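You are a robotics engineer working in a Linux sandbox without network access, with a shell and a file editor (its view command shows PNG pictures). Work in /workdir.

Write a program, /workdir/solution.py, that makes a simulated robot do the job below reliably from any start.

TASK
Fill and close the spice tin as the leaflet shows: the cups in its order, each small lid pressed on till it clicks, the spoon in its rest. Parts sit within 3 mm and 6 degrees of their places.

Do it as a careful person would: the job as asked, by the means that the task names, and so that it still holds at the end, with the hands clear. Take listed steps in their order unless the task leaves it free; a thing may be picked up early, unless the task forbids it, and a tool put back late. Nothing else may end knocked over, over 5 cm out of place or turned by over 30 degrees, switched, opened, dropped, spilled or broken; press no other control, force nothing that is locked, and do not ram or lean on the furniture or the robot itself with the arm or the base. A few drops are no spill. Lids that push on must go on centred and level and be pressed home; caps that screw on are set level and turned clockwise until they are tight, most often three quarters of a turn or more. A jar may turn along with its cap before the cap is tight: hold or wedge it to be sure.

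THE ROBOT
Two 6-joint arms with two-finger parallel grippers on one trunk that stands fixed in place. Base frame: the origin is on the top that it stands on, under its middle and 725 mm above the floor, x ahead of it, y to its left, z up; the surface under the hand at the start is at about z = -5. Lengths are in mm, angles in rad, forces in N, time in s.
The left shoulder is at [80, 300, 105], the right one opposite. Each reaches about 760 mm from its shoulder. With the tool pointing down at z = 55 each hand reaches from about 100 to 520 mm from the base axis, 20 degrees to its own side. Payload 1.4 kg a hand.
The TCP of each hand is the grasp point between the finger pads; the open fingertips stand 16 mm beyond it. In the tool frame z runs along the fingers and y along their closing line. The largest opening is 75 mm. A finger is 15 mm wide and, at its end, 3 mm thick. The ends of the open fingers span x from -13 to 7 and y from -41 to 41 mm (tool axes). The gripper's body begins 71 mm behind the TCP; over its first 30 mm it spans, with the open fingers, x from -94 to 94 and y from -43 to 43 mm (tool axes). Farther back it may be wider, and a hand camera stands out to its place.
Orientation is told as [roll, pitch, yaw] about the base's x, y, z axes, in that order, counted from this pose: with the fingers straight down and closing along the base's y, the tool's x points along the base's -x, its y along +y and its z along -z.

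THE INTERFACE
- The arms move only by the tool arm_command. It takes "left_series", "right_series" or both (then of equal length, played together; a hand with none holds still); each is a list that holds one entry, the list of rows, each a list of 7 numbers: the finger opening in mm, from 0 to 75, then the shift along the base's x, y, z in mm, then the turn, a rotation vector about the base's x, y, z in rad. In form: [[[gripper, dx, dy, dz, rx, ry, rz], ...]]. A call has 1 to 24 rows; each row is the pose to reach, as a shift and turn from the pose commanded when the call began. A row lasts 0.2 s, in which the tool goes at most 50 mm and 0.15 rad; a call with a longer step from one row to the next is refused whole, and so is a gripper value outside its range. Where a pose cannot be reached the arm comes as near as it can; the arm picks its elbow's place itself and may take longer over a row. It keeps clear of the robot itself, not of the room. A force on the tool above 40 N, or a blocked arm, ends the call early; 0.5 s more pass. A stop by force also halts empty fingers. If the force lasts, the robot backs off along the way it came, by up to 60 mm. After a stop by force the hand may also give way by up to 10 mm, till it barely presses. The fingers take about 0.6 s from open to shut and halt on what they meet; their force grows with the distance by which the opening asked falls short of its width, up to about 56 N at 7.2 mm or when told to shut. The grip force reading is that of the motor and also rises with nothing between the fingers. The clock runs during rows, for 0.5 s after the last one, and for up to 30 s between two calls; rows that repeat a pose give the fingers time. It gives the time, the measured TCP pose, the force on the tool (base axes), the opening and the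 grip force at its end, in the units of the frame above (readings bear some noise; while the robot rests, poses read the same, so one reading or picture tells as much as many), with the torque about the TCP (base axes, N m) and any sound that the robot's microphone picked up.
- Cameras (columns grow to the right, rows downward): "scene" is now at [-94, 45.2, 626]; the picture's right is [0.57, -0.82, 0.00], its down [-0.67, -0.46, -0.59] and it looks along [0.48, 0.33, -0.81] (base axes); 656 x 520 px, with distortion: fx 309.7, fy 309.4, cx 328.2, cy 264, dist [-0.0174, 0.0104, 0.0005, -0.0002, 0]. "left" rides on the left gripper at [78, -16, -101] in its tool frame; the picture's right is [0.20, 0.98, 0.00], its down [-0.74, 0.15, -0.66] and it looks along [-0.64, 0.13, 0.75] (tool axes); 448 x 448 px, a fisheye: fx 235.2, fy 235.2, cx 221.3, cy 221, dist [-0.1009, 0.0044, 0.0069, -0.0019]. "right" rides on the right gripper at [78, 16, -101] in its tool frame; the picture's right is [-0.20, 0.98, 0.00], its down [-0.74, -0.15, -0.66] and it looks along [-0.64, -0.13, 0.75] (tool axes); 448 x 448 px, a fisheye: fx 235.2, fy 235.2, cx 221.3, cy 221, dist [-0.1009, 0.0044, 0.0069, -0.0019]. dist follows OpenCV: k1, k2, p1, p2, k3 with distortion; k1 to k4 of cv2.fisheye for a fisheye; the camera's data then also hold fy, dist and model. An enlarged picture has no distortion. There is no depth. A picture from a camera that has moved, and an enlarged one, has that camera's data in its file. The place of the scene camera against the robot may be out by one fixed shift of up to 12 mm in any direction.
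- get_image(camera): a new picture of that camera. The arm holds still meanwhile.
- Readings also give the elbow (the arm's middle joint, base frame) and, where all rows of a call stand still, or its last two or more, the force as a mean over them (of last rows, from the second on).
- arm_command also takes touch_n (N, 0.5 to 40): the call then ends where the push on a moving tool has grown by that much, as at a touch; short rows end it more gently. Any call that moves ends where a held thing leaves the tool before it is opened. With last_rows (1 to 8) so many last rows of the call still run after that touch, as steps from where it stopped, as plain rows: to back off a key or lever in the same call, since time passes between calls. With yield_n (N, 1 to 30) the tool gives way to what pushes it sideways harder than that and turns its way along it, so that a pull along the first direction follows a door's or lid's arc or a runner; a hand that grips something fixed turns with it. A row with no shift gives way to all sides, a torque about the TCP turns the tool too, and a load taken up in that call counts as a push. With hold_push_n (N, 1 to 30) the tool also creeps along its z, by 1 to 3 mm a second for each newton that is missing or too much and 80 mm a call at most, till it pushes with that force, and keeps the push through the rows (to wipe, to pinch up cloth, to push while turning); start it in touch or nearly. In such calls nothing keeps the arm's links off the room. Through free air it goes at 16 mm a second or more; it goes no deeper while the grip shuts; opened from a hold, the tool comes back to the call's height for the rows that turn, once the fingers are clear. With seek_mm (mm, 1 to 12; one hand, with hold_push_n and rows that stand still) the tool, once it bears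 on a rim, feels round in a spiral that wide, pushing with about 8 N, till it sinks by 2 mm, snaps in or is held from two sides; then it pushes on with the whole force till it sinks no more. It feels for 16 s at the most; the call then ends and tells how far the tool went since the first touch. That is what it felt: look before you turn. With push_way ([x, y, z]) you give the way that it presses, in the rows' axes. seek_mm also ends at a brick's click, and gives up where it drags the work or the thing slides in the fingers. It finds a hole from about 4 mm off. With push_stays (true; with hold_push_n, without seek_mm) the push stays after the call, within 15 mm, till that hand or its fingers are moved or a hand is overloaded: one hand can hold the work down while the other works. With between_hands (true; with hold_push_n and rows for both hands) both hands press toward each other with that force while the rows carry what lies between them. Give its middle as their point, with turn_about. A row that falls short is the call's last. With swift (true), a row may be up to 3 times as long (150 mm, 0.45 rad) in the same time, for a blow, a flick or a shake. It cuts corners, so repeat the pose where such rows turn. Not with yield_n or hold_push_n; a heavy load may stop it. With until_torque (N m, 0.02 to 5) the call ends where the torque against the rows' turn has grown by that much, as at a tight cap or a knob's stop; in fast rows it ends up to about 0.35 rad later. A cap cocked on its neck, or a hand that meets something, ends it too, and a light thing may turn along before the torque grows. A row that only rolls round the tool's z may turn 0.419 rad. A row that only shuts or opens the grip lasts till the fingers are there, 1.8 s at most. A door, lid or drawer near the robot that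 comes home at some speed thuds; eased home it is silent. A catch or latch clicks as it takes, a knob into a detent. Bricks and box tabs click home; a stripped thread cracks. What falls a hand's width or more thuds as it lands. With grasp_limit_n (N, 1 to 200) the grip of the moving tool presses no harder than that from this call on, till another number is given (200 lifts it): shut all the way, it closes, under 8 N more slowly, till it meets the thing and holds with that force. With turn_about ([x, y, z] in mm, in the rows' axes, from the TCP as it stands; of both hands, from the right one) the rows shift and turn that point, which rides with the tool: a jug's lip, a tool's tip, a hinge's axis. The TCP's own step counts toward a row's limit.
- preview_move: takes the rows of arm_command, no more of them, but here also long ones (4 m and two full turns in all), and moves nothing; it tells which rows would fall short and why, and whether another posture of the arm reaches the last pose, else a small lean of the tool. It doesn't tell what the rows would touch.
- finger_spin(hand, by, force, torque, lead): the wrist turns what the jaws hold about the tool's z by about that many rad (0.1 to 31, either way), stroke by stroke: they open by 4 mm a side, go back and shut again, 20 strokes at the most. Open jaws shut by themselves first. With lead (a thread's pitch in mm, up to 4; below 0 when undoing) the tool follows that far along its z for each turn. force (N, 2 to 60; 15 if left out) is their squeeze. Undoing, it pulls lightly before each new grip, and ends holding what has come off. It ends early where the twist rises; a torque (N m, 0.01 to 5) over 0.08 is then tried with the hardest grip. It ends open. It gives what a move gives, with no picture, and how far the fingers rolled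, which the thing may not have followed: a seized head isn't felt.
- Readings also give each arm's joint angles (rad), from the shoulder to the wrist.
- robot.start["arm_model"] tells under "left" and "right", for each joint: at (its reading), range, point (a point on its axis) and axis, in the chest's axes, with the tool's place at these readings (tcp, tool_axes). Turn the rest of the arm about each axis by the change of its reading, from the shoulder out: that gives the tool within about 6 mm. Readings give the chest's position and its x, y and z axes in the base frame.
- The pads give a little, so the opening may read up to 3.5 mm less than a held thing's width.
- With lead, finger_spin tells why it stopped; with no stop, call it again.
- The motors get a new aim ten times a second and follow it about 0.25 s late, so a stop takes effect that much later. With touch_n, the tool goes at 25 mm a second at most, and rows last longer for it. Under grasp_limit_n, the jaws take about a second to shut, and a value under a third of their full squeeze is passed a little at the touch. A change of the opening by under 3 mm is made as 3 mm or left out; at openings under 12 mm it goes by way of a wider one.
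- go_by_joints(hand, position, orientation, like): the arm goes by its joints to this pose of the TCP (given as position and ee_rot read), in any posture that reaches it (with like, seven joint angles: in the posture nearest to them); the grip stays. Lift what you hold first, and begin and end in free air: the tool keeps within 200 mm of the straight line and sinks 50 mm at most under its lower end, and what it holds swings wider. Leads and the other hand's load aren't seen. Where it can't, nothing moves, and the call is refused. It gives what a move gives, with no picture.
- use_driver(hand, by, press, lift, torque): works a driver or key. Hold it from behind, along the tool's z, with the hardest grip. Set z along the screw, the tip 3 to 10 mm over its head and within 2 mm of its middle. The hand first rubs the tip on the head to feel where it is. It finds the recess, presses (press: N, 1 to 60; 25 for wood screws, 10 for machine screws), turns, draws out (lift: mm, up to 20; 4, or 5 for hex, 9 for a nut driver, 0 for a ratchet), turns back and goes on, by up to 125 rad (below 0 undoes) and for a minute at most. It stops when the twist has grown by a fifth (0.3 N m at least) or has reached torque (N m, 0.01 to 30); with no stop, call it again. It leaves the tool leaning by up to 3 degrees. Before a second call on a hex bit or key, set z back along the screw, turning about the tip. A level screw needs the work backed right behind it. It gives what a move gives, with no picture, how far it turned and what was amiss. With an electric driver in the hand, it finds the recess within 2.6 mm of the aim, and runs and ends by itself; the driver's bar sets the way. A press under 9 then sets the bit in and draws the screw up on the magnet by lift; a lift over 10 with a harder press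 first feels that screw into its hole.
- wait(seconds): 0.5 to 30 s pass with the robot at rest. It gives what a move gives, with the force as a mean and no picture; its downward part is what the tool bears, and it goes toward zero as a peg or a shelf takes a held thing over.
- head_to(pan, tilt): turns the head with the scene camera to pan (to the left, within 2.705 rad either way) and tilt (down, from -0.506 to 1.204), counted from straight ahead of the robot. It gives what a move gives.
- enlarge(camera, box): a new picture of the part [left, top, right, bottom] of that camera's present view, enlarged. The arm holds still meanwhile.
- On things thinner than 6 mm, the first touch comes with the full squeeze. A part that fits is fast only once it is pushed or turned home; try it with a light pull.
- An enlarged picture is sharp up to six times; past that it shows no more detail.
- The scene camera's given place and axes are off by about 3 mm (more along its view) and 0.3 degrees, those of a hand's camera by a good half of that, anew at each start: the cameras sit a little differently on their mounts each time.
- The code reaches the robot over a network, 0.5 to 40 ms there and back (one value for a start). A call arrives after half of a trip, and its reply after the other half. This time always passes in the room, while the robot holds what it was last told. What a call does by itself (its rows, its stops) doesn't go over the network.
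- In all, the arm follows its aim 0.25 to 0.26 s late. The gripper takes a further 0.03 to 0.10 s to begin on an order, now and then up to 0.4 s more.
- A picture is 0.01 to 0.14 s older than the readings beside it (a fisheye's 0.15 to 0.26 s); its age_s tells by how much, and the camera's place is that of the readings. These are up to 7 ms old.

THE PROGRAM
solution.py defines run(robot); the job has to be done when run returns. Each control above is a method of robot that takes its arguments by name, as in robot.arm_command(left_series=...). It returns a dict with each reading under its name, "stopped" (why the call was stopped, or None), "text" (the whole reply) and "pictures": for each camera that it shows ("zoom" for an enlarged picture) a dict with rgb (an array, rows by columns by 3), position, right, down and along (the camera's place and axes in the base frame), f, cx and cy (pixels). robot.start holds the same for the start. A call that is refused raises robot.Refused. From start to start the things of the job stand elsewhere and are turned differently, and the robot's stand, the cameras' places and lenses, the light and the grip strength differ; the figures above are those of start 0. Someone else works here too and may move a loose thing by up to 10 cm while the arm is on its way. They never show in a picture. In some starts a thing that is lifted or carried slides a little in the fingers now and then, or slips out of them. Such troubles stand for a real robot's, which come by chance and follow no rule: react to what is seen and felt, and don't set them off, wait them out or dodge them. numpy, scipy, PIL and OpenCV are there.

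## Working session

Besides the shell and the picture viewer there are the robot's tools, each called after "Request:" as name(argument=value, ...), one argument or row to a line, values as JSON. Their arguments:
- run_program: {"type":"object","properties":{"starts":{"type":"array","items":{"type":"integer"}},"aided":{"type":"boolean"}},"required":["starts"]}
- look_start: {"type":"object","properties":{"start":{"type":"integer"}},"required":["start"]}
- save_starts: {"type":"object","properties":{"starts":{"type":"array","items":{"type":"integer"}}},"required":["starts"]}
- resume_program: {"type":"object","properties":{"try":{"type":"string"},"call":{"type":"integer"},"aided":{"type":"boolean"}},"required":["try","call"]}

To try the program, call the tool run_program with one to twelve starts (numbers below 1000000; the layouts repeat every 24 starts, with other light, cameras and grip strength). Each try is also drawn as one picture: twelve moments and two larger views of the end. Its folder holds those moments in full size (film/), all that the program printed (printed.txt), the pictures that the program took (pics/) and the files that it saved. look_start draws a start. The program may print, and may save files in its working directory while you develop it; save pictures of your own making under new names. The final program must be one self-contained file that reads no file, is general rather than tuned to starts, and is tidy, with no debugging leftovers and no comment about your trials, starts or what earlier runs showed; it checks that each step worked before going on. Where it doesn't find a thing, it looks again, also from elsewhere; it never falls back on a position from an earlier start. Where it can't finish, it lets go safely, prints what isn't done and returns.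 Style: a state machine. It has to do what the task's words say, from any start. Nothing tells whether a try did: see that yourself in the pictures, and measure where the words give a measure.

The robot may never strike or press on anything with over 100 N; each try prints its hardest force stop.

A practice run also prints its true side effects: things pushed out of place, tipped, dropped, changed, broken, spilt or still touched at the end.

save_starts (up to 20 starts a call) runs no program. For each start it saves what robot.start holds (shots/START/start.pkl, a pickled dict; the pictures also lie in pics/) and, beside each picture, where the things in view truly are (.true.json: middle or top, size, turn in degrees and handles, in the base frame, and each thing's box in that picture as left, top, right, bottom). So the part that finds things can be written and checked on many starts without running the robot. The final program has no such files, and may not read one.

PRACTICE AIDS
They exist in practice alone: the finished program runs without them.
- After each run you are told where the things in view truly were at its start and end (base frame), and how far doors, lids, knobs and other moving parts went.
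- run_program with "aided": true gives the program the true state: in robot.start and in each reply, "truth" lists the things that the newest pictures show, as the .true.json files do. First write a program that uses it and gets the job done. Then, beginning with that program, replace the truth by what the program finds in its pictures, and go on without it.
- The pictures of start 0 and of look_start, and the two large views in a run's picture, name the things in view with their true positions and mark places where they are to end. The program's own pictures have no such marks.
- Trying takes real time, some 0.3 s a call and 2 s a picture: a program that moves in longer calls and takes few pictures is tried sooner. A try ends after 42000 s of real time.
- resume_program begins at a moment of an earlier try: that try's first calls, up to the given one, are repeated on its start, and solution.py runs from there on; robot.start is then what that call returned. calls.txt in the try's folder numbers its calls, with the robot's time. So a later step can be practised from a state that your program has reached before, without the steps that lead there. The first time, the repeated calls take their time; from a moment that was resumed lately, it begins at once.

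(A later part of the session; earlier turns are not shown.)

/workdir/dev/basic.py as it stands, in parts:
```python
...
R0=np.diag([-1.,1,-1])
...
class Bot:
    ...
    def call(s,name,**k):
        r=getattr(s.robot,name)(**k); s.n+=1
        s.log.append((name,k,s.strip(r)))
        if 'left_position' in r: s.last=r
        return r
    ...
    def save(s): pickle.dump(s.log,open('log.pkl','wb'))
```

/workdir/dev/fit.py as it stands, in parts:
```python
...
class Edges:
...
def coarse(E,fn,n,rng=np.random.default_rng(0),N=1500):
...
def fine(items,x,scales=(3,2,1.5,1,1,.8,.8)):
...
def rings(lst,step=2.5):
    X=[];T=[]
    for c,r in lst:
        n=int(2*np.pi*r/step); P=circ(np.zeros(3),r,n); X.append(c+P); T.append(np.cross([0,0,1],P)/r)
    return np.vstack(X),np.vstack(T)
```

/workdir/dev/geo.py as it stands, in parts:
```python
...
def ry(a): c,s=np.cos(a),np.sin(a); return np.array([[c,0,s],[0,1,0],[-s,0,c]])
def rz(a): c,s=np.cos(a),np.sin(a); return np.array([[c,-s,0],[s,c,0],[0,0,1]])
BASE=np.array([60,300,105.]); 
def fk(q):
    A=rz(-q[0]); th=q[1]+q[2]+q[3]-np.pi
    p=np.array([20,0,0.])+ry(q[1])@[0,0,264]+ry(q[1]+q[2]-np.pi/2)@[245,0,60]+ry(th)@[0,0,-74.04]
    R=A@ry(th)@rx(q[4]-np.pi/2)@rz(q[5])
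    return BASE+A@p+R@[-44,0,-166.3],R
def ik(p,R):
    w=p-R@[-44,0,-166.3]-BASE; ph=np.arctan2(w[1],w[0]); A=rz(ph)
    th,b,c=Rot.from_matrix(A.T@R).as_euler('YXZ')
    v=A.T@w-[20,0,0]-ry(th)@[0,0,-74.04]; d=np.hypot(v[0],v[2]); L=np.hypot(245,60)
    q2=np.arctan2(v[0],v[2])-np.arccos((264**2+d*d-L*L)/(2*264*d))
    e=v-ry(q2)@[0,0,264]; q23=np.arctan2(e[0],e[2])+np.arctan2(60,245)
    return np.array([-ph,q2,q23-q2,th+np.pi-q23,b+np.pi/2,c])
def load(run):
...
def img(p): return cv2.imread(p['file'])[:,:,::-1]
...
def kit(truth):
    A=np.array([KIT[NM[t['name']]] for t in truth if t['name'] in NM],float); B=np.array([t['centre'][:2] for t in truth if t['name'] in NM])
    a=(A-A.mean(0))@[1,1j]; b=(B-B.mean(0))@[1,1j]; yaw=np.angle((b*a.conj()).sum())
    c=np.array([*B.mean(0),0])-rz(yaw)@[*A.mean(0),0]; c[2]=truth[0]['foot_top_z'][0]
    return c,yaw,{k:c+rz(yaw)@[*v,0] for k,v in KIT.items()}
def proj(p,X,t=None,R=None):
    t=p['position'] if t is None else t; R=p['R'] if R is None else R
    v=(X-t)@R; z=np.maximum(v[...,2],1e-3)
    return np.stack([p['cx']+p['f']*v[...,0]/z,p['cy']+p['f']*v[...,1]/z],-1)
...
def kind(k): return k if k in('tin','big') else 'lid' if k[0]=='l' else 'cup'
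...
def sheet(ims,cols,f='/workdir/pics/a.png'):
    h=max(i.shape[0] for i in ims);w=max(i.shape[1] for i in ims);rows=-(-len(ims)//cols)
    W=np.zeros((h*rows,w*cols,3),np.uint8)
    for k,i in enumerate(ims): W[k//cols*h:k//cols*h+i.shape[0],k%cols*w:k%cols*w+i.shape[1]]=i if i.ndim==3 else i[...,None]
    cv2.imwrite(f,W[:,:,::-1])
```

```bash
cd /workdir
cat >> dev/basic.py <<'E'
from geo import fk,ik,rx,ry,rz,BASE,kit
rv=lambda v:cv2.Rodrigues(np.asarray(v,float))[0]
Y8=np.r_[np.radians([-0.38,0.18,0.85,-2.44,-1.44,-1.84]),[2.11,-2.82,0.16],np.radians([0.29,-0.13,-0.08]),[-7.49,1.01,-1.89],np.radians([-0.02,-1.68,0.09]),np.radians([.6,-.11,-.1])]
Y0=np.r_[np.radians([-0.51,0.25,0.66,2.85,-1.99,3.52]),[-0.10,-0.05,-0.15],np.radians([0.05,0.01,0.01]),[13.24,3.07,-2.93],np.radians([0.28,-1.55,0.13]),np.radians([0.73,-0.12,-0.13])]
def toread(y,p,R):
    B=rv(y[15:18]); q=ik(BASE+B.T@(p-y[12:15]-BASE),B.T@R)-y[:6]
    a=np.sin(q[1]); b=np.sin(q[1]+q[2]-.24)-1
    return fk(q-np.array([0,y[18]*a+y[19]*b,y[20]*b,0,0,0]))
def fishbox(p,X,half):
    v=np.array([(X-p['position'])@p[k] for k in('right','down','along')]); th=np.arctan2(np.hypot(*v[:2]),v[2]); k=p['dist']
    d=th*(1+k[0]*th**2+k[1]*th**4+k[2]*th**6+k[3]*th**8); u=v[:2]/np.hypot(*v[:2])*d*p['f']+[p['cx'],p['cy']]
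    return [int(x) for x in np.clip([*(u-half),*(u+half)],0,447)]
E
cat > solution.py <<'E'
import sys; sys.path.insert(0,'/workdir/dev')
from basic import *
def run(robot):
    sys.stdout=open('out.txt','w')
    b=Bot(robot)
    try: main(b,robot)
    finally: b.save(); sys.stdout.flush()
def main(b,robot):
    c,yaw,K=kit(robot.start['truth'])
    def go(p,a=0,tilt=0,**k): return b.go(*toread(Y0,np.array(p,float),rz(yaw+a)@ry(-tilt)),**k)
    Z=np.array([0,0,1.])
    def zl(box): b.call('enlarge',camera='left',box=box)
    b.go([330,-190,130],rz(1.57)@ry(-0.87),hand='right')
    pr=b.call('get_image',camera='right')['pictures']['right']
    def zr(half=38,dz=-10): b.call('enlarge',camera='right',box=fishbox(pr,b.p['left']+Z*dz,half))
    S=np.array([330,-40,165.])
    go(c+Z*120); zl([180,30,260,110]); zl([300,130,380,210]); zl([180,190,260,270]); zl([170,120,270,220])
    go(K['big']+[-60,0,100],-1.0); go(K['big']+[-52,-20,62],-1.57); zl([130,70,310,250]); zl([170,110,270,210])
    go(S,0,.3); zr(); go(S,-1.57,.3,g=58,hold=2); zr(); zl([140,130,320,290])
    go(S,-1.57,.3,g=14,hold=3); zr(); zl([170,140,270,240])
    go(c+Z*130,g=75); go(K['black']+Z*110,0.8); go(K['black']+Z*65,0.8); zl([140,110,300,270]); go(K['black']+Z*38,0.8,step=8)
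    b.go(g=0,grasp_limit_n=15); zl([140,110,300,270])
    go(K['black']+Z*125,0.8,step=15); zl([140,110,300,270]); go(c+Z*125); zl([100,40,340,260])
    go(S,0,.2); zr(dz=-20); go(c+Z*125); go(c+Z*56,step=15); zl([120,60,320,260])
    for z in (50,46,44,42,41,40,39,38,37): go(c+Z*z,hold=2)
    zl([120,60,320,260]); b.go(g=64); go(c+Z*110);  zl([100,40,340,260])
    go(K['l1']+Z*100,-.5,g=35); go(K['l1']+Z*45,-.5); zl([140,110,300,270]); go(K['l1']+Z*27,-.5,step=8)
    b.go(g=0,grasp_limit_n=40); zl([140,110,300,270]); go(K['l1']+Z*110,-.5,step=15); zl([140,110,300,270])
    go(S-Z*20,0,.05); zr(); go(c+Z*110); go(c+Z*70); zl([140,110,300,270])
    for z in (65,62,60,58,56,54,52,50,48,46,44,42,40):
        r=go(c+Z*z,hold=2); print([l for l in r['text'].split('\n') if not l.startswith(('right','chest','head','left_','time','left joints'))])
        if z in (62,56,40): zl([140,110,300,270])
    go(c+Z*54,hold=2); b.go(g=30); go(c+Z*80); zl([140,110,300,270]); go(c+Z*120,g=50)
    go(K['big']+Z*80,-.5); go(K['big']+Z*60,-.5); zl([100,40,340,260]); go(K['big']+Z*33,-.5,step=8); b.go(g=0,grasp_limit_n=200); zl([100,40,340,260])
    go(K['big']+Z*110,-.5,step=15,hold=2); zl([100,40,340,260]); go([280,80,140],-.5,hold=2); zr(60); b.call('enlarge',camera='right',box=fishbox(pr,b.p['left']+[-85,0,-25],38))
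E
```

```text
(no output)
```

Request:
run_program(
  starts=[0],
  aided=true,
)

```text
start 0: the program ran to its end; ended at 96 s after 93 calls; force stops 2, the hardest at 43 N; side effects: none; picture: runs/006_start0/film.png
truly, at the start (base frame, mm): round spice tin middle [268.0, 364.0, 36.0], turned -91.0 degrees; salt cup middle [182.0, 687.0, 21.0], turned -91.0 degrees; turmeric cup middle [180.0, 603.0, 21.0], turned -91.0 degrees; chilli cup middle [184.0, 771.0, 21.0], turned -91.0 degrees; mustard cup middle [178.0, 519.0, 21.0], turned -91.0 degrees; fennel cup middle [268.0, 685.0, 21.0], turned -91.0 degrees; cumin cup middle [264.0, 517.0, 21.0], turned -91.0 degrees; rock salt cup middle [266.0, 601.0, 21.0], turned -91.0 degrees; big tin lid middle [368.0, 62.0, 21.0], turned -91.0 degrees; spice spoon middle [287.0, 769.0, 10.0], turned -1.0 degrees; small cup lid middle [167.0, 216.0, 15.0], turned -91.0 degrees; small cup lid middle [237.0, 215.0, 15.0], turned -91.0 degrees; small cup lid middle [165.0, 132.0, 15.0], turned -91.0 degrees; small cup lid middle [235.0, 131.0, 15.0], turned -91.0 degrees; small cup lid middle [164.0, 48.0, 15.0], turned -91.0 degrees; small cup lid middle [234.0, 47.0, 15.0], turned -91.0 degrees
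truly, at the end (base frame, mm): round spice tin middle [267.0, 365.0, 36.0], turned -91.0 degrees; salt cup middle [182.0, 687.0, 21.0], turned -91.0 degrees; turmeric cup middle [180.0, 603.0, 21.0], turned -91.0 degrees; chilli cup middle [184.0, 771.0, 21.0], turned -91.0 degrees; mustard cup middle [265.0, 370.0, 29.0], turned -136.0 degrees; fennel cup middle [268.0, 685.0, 21.0], turned -91.0 degrees; cumin cup middle [264.0, 517.0, 21.0], turned -91.0 degrees; rock salt cup middle [266.0, 601.0, 21.0], turned -91.0 degrees; big tin lid middle [368.0, 62.0, 21.0], turned -91.0 degrees; spice spoon middle [287.0, 769.0, 10.0], turned -1.0 degrees; small cup lid middle [167.0, 216.0, 15.0], turned -91.0 degrees; small cup lid middle [265.0, 382.0, 58.0], turned -64.0 degrees; small cup lid middle [165.0, 132.0, 15.0], turned -91.0 degrees; small cup lid middle [235.0, 131.0, 15.0], turned -91.0 degrees; small cup lid middle [163.0, 48.0, 15.0], turned -91.0 degrees; small cup lid middle [233.0, 47.0, 15.0], turned -91.0 degrees
```

```bash
cd /workdir; d=$(ls -d runs/* | tail -1); grep -v '^\[\]' $d/out.txt | sed -n '12,70p' | cut -c1-200 | tr -s ' '; cd dev; python3 -c "
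from geo import *
L,P=load('/workdir/$d')
print([(i,p['n'],p['cam'][0]) for i,p in enumerate(P)])
sheet([img(p) for p in P if p['cam']=='right'],4)
sheet([img(P[i]) for i in (1,2,3,4,5,6,9,11)],4,'/workdir/pics/b.png')
"
```

```text
25 27.3 [166.9 533.3 43.6] err [-0.3 -0.3 -0.4] [-0.004 0.002 -0.003] F [0.9, 0.9, -0.4] g 57.4 15.3 
27 29.0 [168.6 532.4 130.5] err [-0.7 0.3 -0.5] [-0.003 0.002 -0.003] F [0.6, 0.6, -2.1] g 57.4 14.8 
29 30.9 [268.9 370.6 128. ] err [-1.1 -1.9 0.7] [ 0.002 -0.006 0.001] F [-0.8, 0.1, -3.0] g 57.4 14.9 
31 34.4 [327.3 -49.5 171. ] err [ 3.2 4. -3.2] [-0.024 -0.02 -0.005] F [-3.2, 3.7, -3.6] g 57.4 14.9 
33 38.0 [268.9 370.6 128. ] err [-2.1 10.7 -2.4] [-0.005 -0.001 0.004] F [0.5, -0.6, 0.2] g 57.4 15.8 
34 39.5 [268.1 370.5 59. ] err [-1.4 10.2 -2.5] [-0.004 0. 0.003] F [0.0, -0.1, 0.3] g 57.4 14.8 
36 40.6 [268. 370.5 53.1] err [-1.5 10. -0.5] [-0.005 0.001 0.004] F [0.5, -0.6, 7.4] g 57.4 15.8 
37 41.7 [268. 370.5 49.1] err [-2.2 9.7 0.7] [-0.005 0.001 0.004] F [1.4, -1.3, 11.9] g 57.7 16.5 
38 42.8 [268. 370.5 47.1] err [-2.2 9.8 0.9] [-0.005 0.004 0.006] F [0.4, -2.3, 14.5] g 57.7 16.9 
39 43.9 [268. 370.5 45.1] err [-2.7 9.4 1.4] [-0.006 0.004 0.008] F [2.0, -1.3, 17.2] g 58.0 18.6 
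40 45.5 [268. 370.5 44.1] err [-2.8 9. 1.8] [-0.005 0.004 0.006] F [1.8, -2.2, 16.6] g 58.3 17.5 
41 46.7 [268. 370.5 43.1] err [-3. 8.9 1.9] [-0.006 0.007 0.006] F [1.8, -2.2, 19.0] g 58.6 19.4 
42 48.3 [267.9 370.5 42.1] err [-3.5 8.8 1.2] [-0.009 0.002 0.01 ] F [0.2, -2.9, 17.9] g 59.4 17.4 
43 49.4 [267.9 370.5 41.1] err [-3.5 8.6 1.7] [-0.009 0.006 0.009] F [0.7, -3.6, 16.9] g 59.7 19.0 
44 51.0 [267.9 370.5 40.1] err [-3.7 8.3 2.1] [-0.009 0.006 0.008] F [2.5, -1.9, 17.9] g 60.0 17.2 
46 52.2 [267.9 370.5 40.1] err [-2.1 9.3 -2.5] [-0.007 0.001 0.004] F [-0.3, -0.8, 1.6] g 64.1 0.0 
47 53.4 [268.7 370.5 113. ] err [-1.7 9.3 -3.1] [-0.007 -0.002 0.001] F [-2.6, -0.2, -1.3] g 64.1 0.1 
49 55.1 [240.6 209.9 103.8] err [-1. 9.9 -4. ] [-0.004 0.004 -0.002] F [-2.3, 2.1, -1.1] g 40.3 0.0 
50 56.5 [239.8 209.2 48.9] err [-2. 10.7 -2.8] [-0.004 0.004 -0.002] F [0.0, -0.3, 0.5] g 34.2 0.1 
52 57.6 [239.6 208.9 30.9] err [-1.9 9.4 -1.8] [-0.003 0.004 -0.002] F [0.1, -0.3, 3.9] g 34.2 0.0 
53 59.6 [239.6 208.9 30.9] err [-2.1 10.6 -1.6] [-0.002 0.001 -0.004] F [-0.9, 0.7, 2.9] g 12.2 33.4 
55 61.4 [240.7 210. 113.8] err [-2.3 11.2 -3.4] [-0.004 -0.002 -0.004] F [0.3, -0.1, -0.7] g 12.2 33.9 
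57 63.9 [327. -49.1 149.4] err [-2.7 20.5 -6.2] [-0.021 -0.018 -0.029] F [-2.7, 3.8, -1.4] g 12.2 33.7 
59 67.4 [268.7 370.5 113. ] err [-7.5 23.1 -4.3] [-0.005 -0.004 -0.022] F [-1.3, -1.5, -1.1] g 12.2 33.3 
60 68.3 [268.3 370.5 73. ] err [-7.6 23.1 0.6] [-0.002 -0.004 -0.022] F [3.8, 0.5, 19.4] g 12.5 34.5 
62 69.4 [268.2 370.5 68. ] err [-10.3 22.5 2.6] [-0.004 0.005 -0.02 ] F [3.2, -1.0, 28.2] g 12.5 33.5 
63 70.5 [268.2 370.5 65. ] err [-10.9 22.4 3.9] [-0.006 0.009 -0.019] F [5.1, -2.1, 34.0] g 12.5 34.1 
65 71.5 [268.2 370.5 63. ] err [-10.4 22.5 10. ] [-0.002 0.001 -0.016] F [1.6, -0.8, 17.4] g 12.5 33.5 stopped in row 3 (left hand): the force on the tool passed its limit at 41 N (the readings ar
['stops so far: 1, the hardest at 41 N', 'stopped in row 3 (left hand): the force on the tool passed its limit at 41 N (the readings are from after the stop); the commanded pose is now the measured on
66 72.6 [268.1 370.5 61. ] err [-11. 22. 11.3] [-0. 0.003 -0.015] F [3.4, -0.9, 23.6] g 12.5 33.5 
['stops so far: 1, the hardest at 41 N']
67 73.7 [268.1 370.5 59. ] err [-11.9 22. 11.9] [-0.004 0.008 -0.015] F [3.4, -0.5, 26.6] g 12.5 34.0 
['stops so far: 1, the hardest at 41 N']
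69 74.8 [268.1 370.5 57. ] err [-12.6 21.9 12.8] [-0.004 0.012 -0.015] F [3.0, -2.6, 26.1] g 12.5 33.0 
['stops so far: 1, the hardest at 41 N']
70 76.0 [268.1 370.5 55. ] err [-12.9 21.8 13.8] [-0.004 0.01 -0.013] F [3.5, -2.1, 32.9] g 12.5 33.5 
['stops so far: 1, the hardest at 41 N']
71 77.1 [268. 370.5 53.1] err [-13. 21.7 15.5] [-0.004 0.011 -0.011] F [5.9, -2.3, 37.3] g 12.5 33.6 
['stops so far: 1, the hardest at 41 N']
72 77.9 [268. 370.5 51.1] err [-10.8 22. 22. ] [ 0.005 -0.004 -0.008] F [2.2, -0.9, 18.6] g 12.5 33.4 stopped in row 2 (left hand): the force on the tool passed its limit at 43 N (the readings ar
['stops so far: 2, the hardest at 43 N', 'stopped in row 2 (left hand): the force on the tool passed its limit at 43 N (the readings are from after the stop); the commanded pose is now the measured on
73 79.0 [268. 370.5 49.1] err [-11.6 21.8 22.8] [ 0.004 0.001 -0.008] F [2.5, -0.9, 23.3] g 12.5 33.0 
['stops so far: 2, the hardest at 43 N']
74 80.1 [268. 370.5 47.1] err [-12.7 21.4 23.8] [ 0.004 0.003 -0.008] F [4.4, -1.1, 27.4] g 12.5 33.8 
['stops so far: 2, the hardest at 43 N']
75 81.2 [268. 370.5 45.1] err [-13.3 21.4 24.1] [ 0.003 0.006 -0.008] F [4.7, -2.3, 27.7] g 12.5 33.3 
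['stops so far: 2, the hardest at 43 N']
76 82.3 [268. 370.5 43.1] err [-13.6 21.3 25.7] [ 0.005 0.005 -0.006] F [4.6, -2.8, 33.9] g 12.5 33.6 
['stops so far: 2, the hardest at 43 N']
78 83.4 [268.1 370.5 57. ] err [-11.6 21.8 17.8] [-0.002 0.008 -0.006] F [-1.9, -1.1, -0.6] g 12.5 33.3 
79 84.3 [268.1 370.5 57. ] err [-11.8 21.9 17.3] [-0.001 0.008 -0.012] F [0.0, 0.7, -0.7] g 30.4 0.0 
80 85.1 [268.4 370.5 83. ] err [-13.7 21.7 17. ] [-0.002 0.008 -0.013] F [0.0, 0.1, -0.6] g 30.4 0.1 
82 86.0 [268.9 370.6 123. ] err [-14. 20.6 17.9] [-0.002 0.008 -0.013] F [-2.2, -1.6, -1.3] g 50.5 0.0 
83 88.9 [368.3 52.7 84.8] err [-13.4 21.3 18.8] [ 0.005 0.009 -0.016] F [-4.9, 2.6, -1.5] g 50.5 0.1 
84 89.6 [368.1 52.3 64.8] err [-13.5 22.2 18. ] [ 0.007 0.012 -0.016] F [1.6, -2.2, -0.1] g 50.5 0.0 
86 90.9 [367.8 51.8 37.9] err [-12.9 22.2 18.3] [ 0.005 0.009 -0.014] F [-0.2, -0.2, 1.8] g 50.5 0.0 
87 92.0 [367.8 51.8 37.9] err [-13.5 22.5 17.8] [ 0.006 0.01 -0.014] F [0.2, -0.3, 0.2] g 0.0 43.5 
89 94.2 [368.5 53.3 114.8] err [-13.1 20.9 18. ] [ 0.003 0.006 -0.014] F [-3.1, 2.3, -1.6] g 0.0 43.0 
91 95.9 [280.8 71.1 141. ] err [-12.4 22. 16.6] [ 0.004 0.013 -0.016] F [1.7, -1.1, -0.4] g 0.0 43.0 
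[(0, 2, 'r'), (1, 4, 'l'), (2, 5, 'l'), (3, 6, 'l'), (4, 7, 'l'), (5, 10, 'l'), (6, 11, 'l'), (7, 13, 'r'), (8, 15, 'r'), (9, 16, 'l'), (10, 18, 'r'), (11, 19, 'l'), (12, 23, 'l'), (13, 26, 'l'), (14, 28, 'l'), (15, 30, 'l'), (16, 32, 'r'), (17, 35, 'l'), (18, 45, 'l'), (19, 48, 'l'), (20, 51, 'l'), (21, 54, 'l'), (22, 56, 'l'), (23, 58, 'r'), (24, 61, 'l'), (25, 64, 'l'), (26, 68, 'l'), (27, 77, 'l'), (28, 81, 'l'), (29, 85, 'l'), (30, 88, 'l'), (31, 90, 'l'), (32, 92, 'r'), (33, 93, 'r')]
```

View /workdir/pics/a.png

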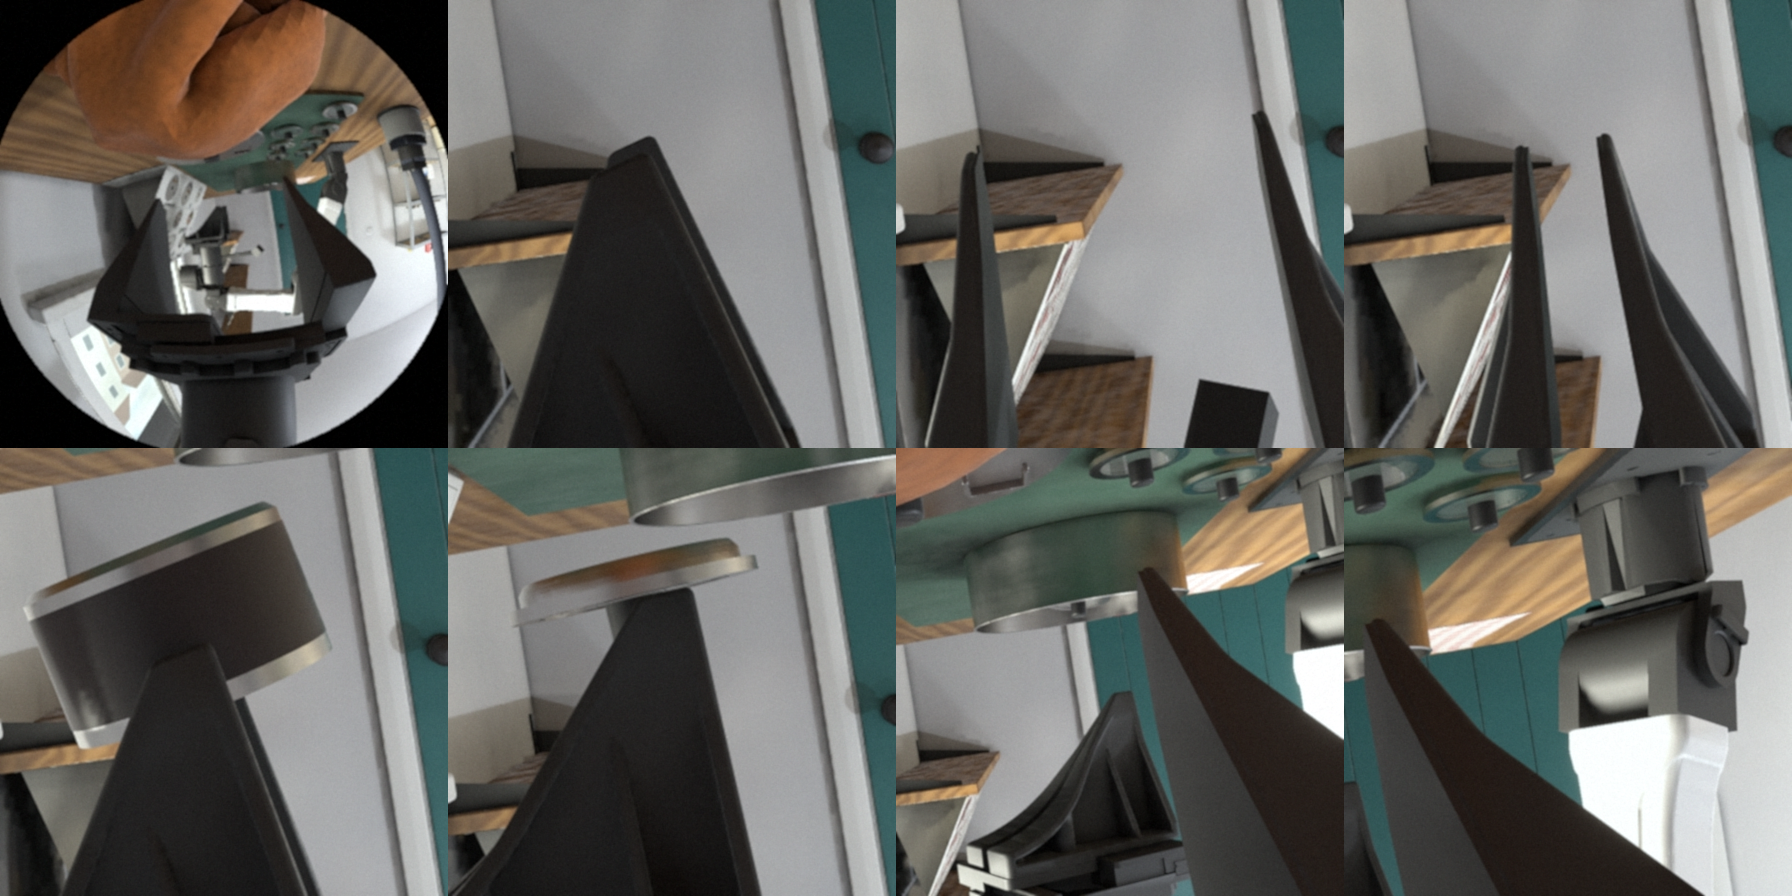

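View /workdir/pics/b.png

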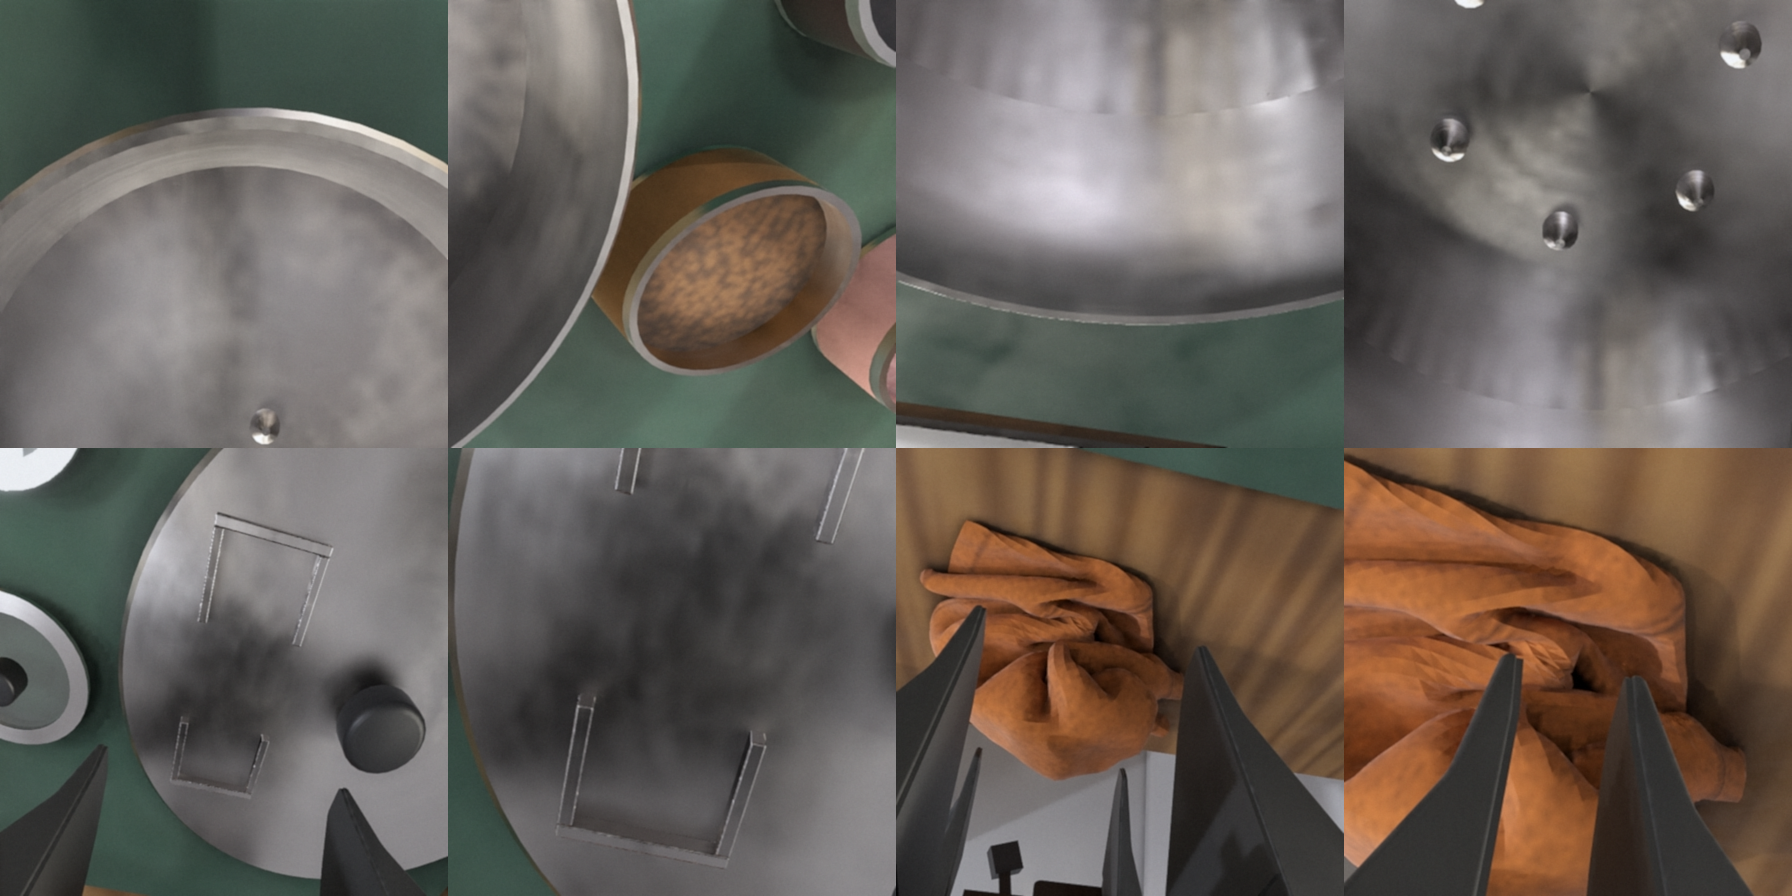

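```bash
cd /workdir/dev; export OMP_NUM_THREADS=1 OPENBLAS_NUM_THREADS=1
cat > t8.py <<'E'
from fit import *
np.set_printoptions(precision=2,suppress=True,linewidth=200)
rv=lambda v:cv2.Rodrigues(np.asarray(v,float))[0]
L,P=load('/workdir/runs/006_start0')
for n in (31,57,65): print([l for l in L[n][2]['text'].split('\n') if not l.startswith(('right','chest','head','left_','time','left joints'))])
Mt=np.array([-78.42,-15.28,100.8]); MR=Rot.from_rotvec([1.6353,2.0068,0.751]).as_matrix()
def plane(p,t,R,o,ex,ey,xr,yr,s,grid=10):
    xs=np.arange(xr[0],xr[1],1/s); ys=np.arange(yr[1],yr[0],-1/s)
    X=o+xs[None,:,None]*np.array(ex)+ys[:,None,None]*np.array(ey)
    im=cv2.remap(np.ascontiguousarray(img(p)),proj(p,X,t,R).astype(np.float32),None,cv2.INTER_CUBIC)
    im=(255*(im/255.)**.7).astype(np.uint8)
    for gx in range(-200,200,grid):
        for gy in range(-200,200,grid):
            cv2.circle(im,(int((gx-xr[0])*s),int((yr[1]-gy)*s)),3 if gx==gy==0 else 1,(255,0,255),-1)
    return im
ims=[]
p=P[9]; g=p['read']['left_opening']; print(g)
ims.append(plane(p,Mt,MR,np.array([0,g/2,0]),[1,0,0],[0,0,1],(-20,40),(-25,25),8))
p=P[5]; ims.append(plane(p,Mt,MR,np.array([0,37.5,0]),[1,0,0],[0,0,1],(-20,40),(-25,25),8))
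p=P[9]; ims.append(plane(p,Mt,MR,np.array([-7,g/2,0]),[0,1,0],[0,0,1],(-20,40),(-25,25),8))
# scene: joint fit
RG={'tin':[(93.9,63.6),(92.1,63.6)],'big':[(95,9.5),(93.4,12)],'cup':[(29,34),(26.8,34)],'lid':[(28.6,8),(21.9,8)]}
for s in (8,0):
    L2,Q=load(f'/workdir/runs/005_start{s}'); c,yaw,K=kit(L2[0][2]['truth']); Q=Q[-7:]
    X,T=rings([(v+[0,0,h],r) for k,v in K.items() for r,h in RG[kind(k)]]); sg=np.array([8,8,8,.005,.005,.005])
    pose=lambda x:(Q[0]['position']+x[:3]*sg[:3],rv(x[3:]*sg[3:])@Q[0]['R'])
    it=[(Edges(img(p)),lambda x,p=p:(proj(p,X,*pose(x)),proj(p,X+.1*T,*pose(x)))) for p in Q]
    x=fine(it,coarse(*it[6],6),(6,4,3,2,1.5,1,1))[0]; print(x*sg*[1,1,1,57,57,57]); t,R=pose(x); A=rz(yaw)
    if s==8:
        ims.append(plane(Q[5],t,R,K['big']+[0,0,12],-A[:,1],A[:,0],(-60,60),(-80,20),4))
        ims.append(plane(Q[2],t,R,c+A@[10,405,11],A[:,0],A[:,1],(-48,48),(-40,40),5))
        def ray(p,u,v): return R@[(u-p['cx'])/p['f'],(v-p['cy'])/p['f'],1]
        def onz(p,u,v,z): d=ray(p,u,v); return t+d*(z-t[2])/d[2]
        a=onz(Q[6],190,714-521,c[2]-4); b=onz(Q[6],492,872-521,c[2]-4); print('leaflet foot',A.T@(a-c),A.T@(b-c),'back',A.T@(onz(Q[6],573,768-521,c[2]-4)-c))
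        d=ray(Q[6],631,566-521); k=((b-t)@A[:,1])/(d@A[:,1]); print('top',A.T@(t+k*d-c))
        S=load(f'/workdir/runs/005_start{s}')[1][-8]
        print('pole',[onz(S,*u,5) for u in((333,420),(397,424),(366,389))],'mat',[A.T@(onz(S,*u,c[2])-c) for u in ((120,196),(213,135),(494,276),(430,409))])
        print('table',[onz(S,*u,-4) for u in((30,175),(196,72),(340,470),(640,275))])
c,yaw,K=kit(L[0][2]['truth']); p=P[5]
X,T=rings([(v+[0,0,h],r) for k,v in K.items() for r,h in RG[kind(k)]])
from basic import Y0 as y
R=p['R']@MR.T; q=ik(p['position']-R@Mt,R); a=np.sin(q[1]); b=np.sin(q[1]+q[2]-.24)-1
t,R=fk(q+y[:6]+np.array([0,y[18]*a+y[19]*b,y[20]*b,0,0,0])); B=rv(y[15:18]); t=BASE+B@(t-BASE)+y[12:15]; R=B@R; t0,R0=t+R@Mt,R@MR
sg=np.array([1,1,1,.003,.003,.003]); pose=lambda x:(t0+x[:3]*sg[:3],rv(x[3:]*sg[3:])@R0)
x=fine([(Edges(img(p)),lambda x:(proj(p,X,*pose(x)),proj(p,X+.1*T,*pose(x))))],np.zeros(6))[0]; print(x); A=rz(yaw)
ims.append(plane(p,*pose(x),K['big']+[0,0,16],-A[:,1],A[:,0],(-60,60),(-80,20),4))
sheet(ims,3)
E
python3 t8.py
```

```text
['left hand out of reach, approached as far as the arm can: row 15 (row 15: joint 4 at its end (1 is at the shoulder); short by 11.0 mm and 0.0 rad)']
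['left hand out of reach, approached as far as the arm can: row 10 (row 10: joint 4 at its end (1 is at the shoulder); short by 14.0 mm and 0.017 rad)']
['stops so far: 1, the hardest at 41 N', 'stopped in row 3 (left hand): the force on the tool passed its limit at 41 N (the readings are from after the stop); the commanded pose is now the measured one']
58.0
[ 3.31  0.28 10.76 -0.05 -0.23 -0.02]
leaflet foot [214.06 235.06  -4.  ] [ 209.05 -186.2    -4.  ] back [ 399.09 -188.34   -4.  ]
top [ 358.75 -186.2   256.09]
pole [array([-14.82,  50.3 ,   5.  ]), array([ 22.9 , -53.77,   5.  ]), array([56.19, 14.89,  5.  ])] mat [array([-123.94,  448.  ,    0.  ]), array([193.64, 432.03,   0.  ]), array([ 203.42, -436.23,    0.  ]), array([-128.34, -439.68,    0.  ])]
table [array([ 223.89, 1054.9 ,   -4.  ]), array([848.79, 949.89,  -4.  ]), array([-78.08,  11.22,  -4.  ]), array([ 531.51, -469.5 ,   -4.  ])]
[-2.1   9.16  2.18 -0.26 -0.03 -0.18]
[-0.04 -1.28 -0.7   0.32  2.03  1.97]
```

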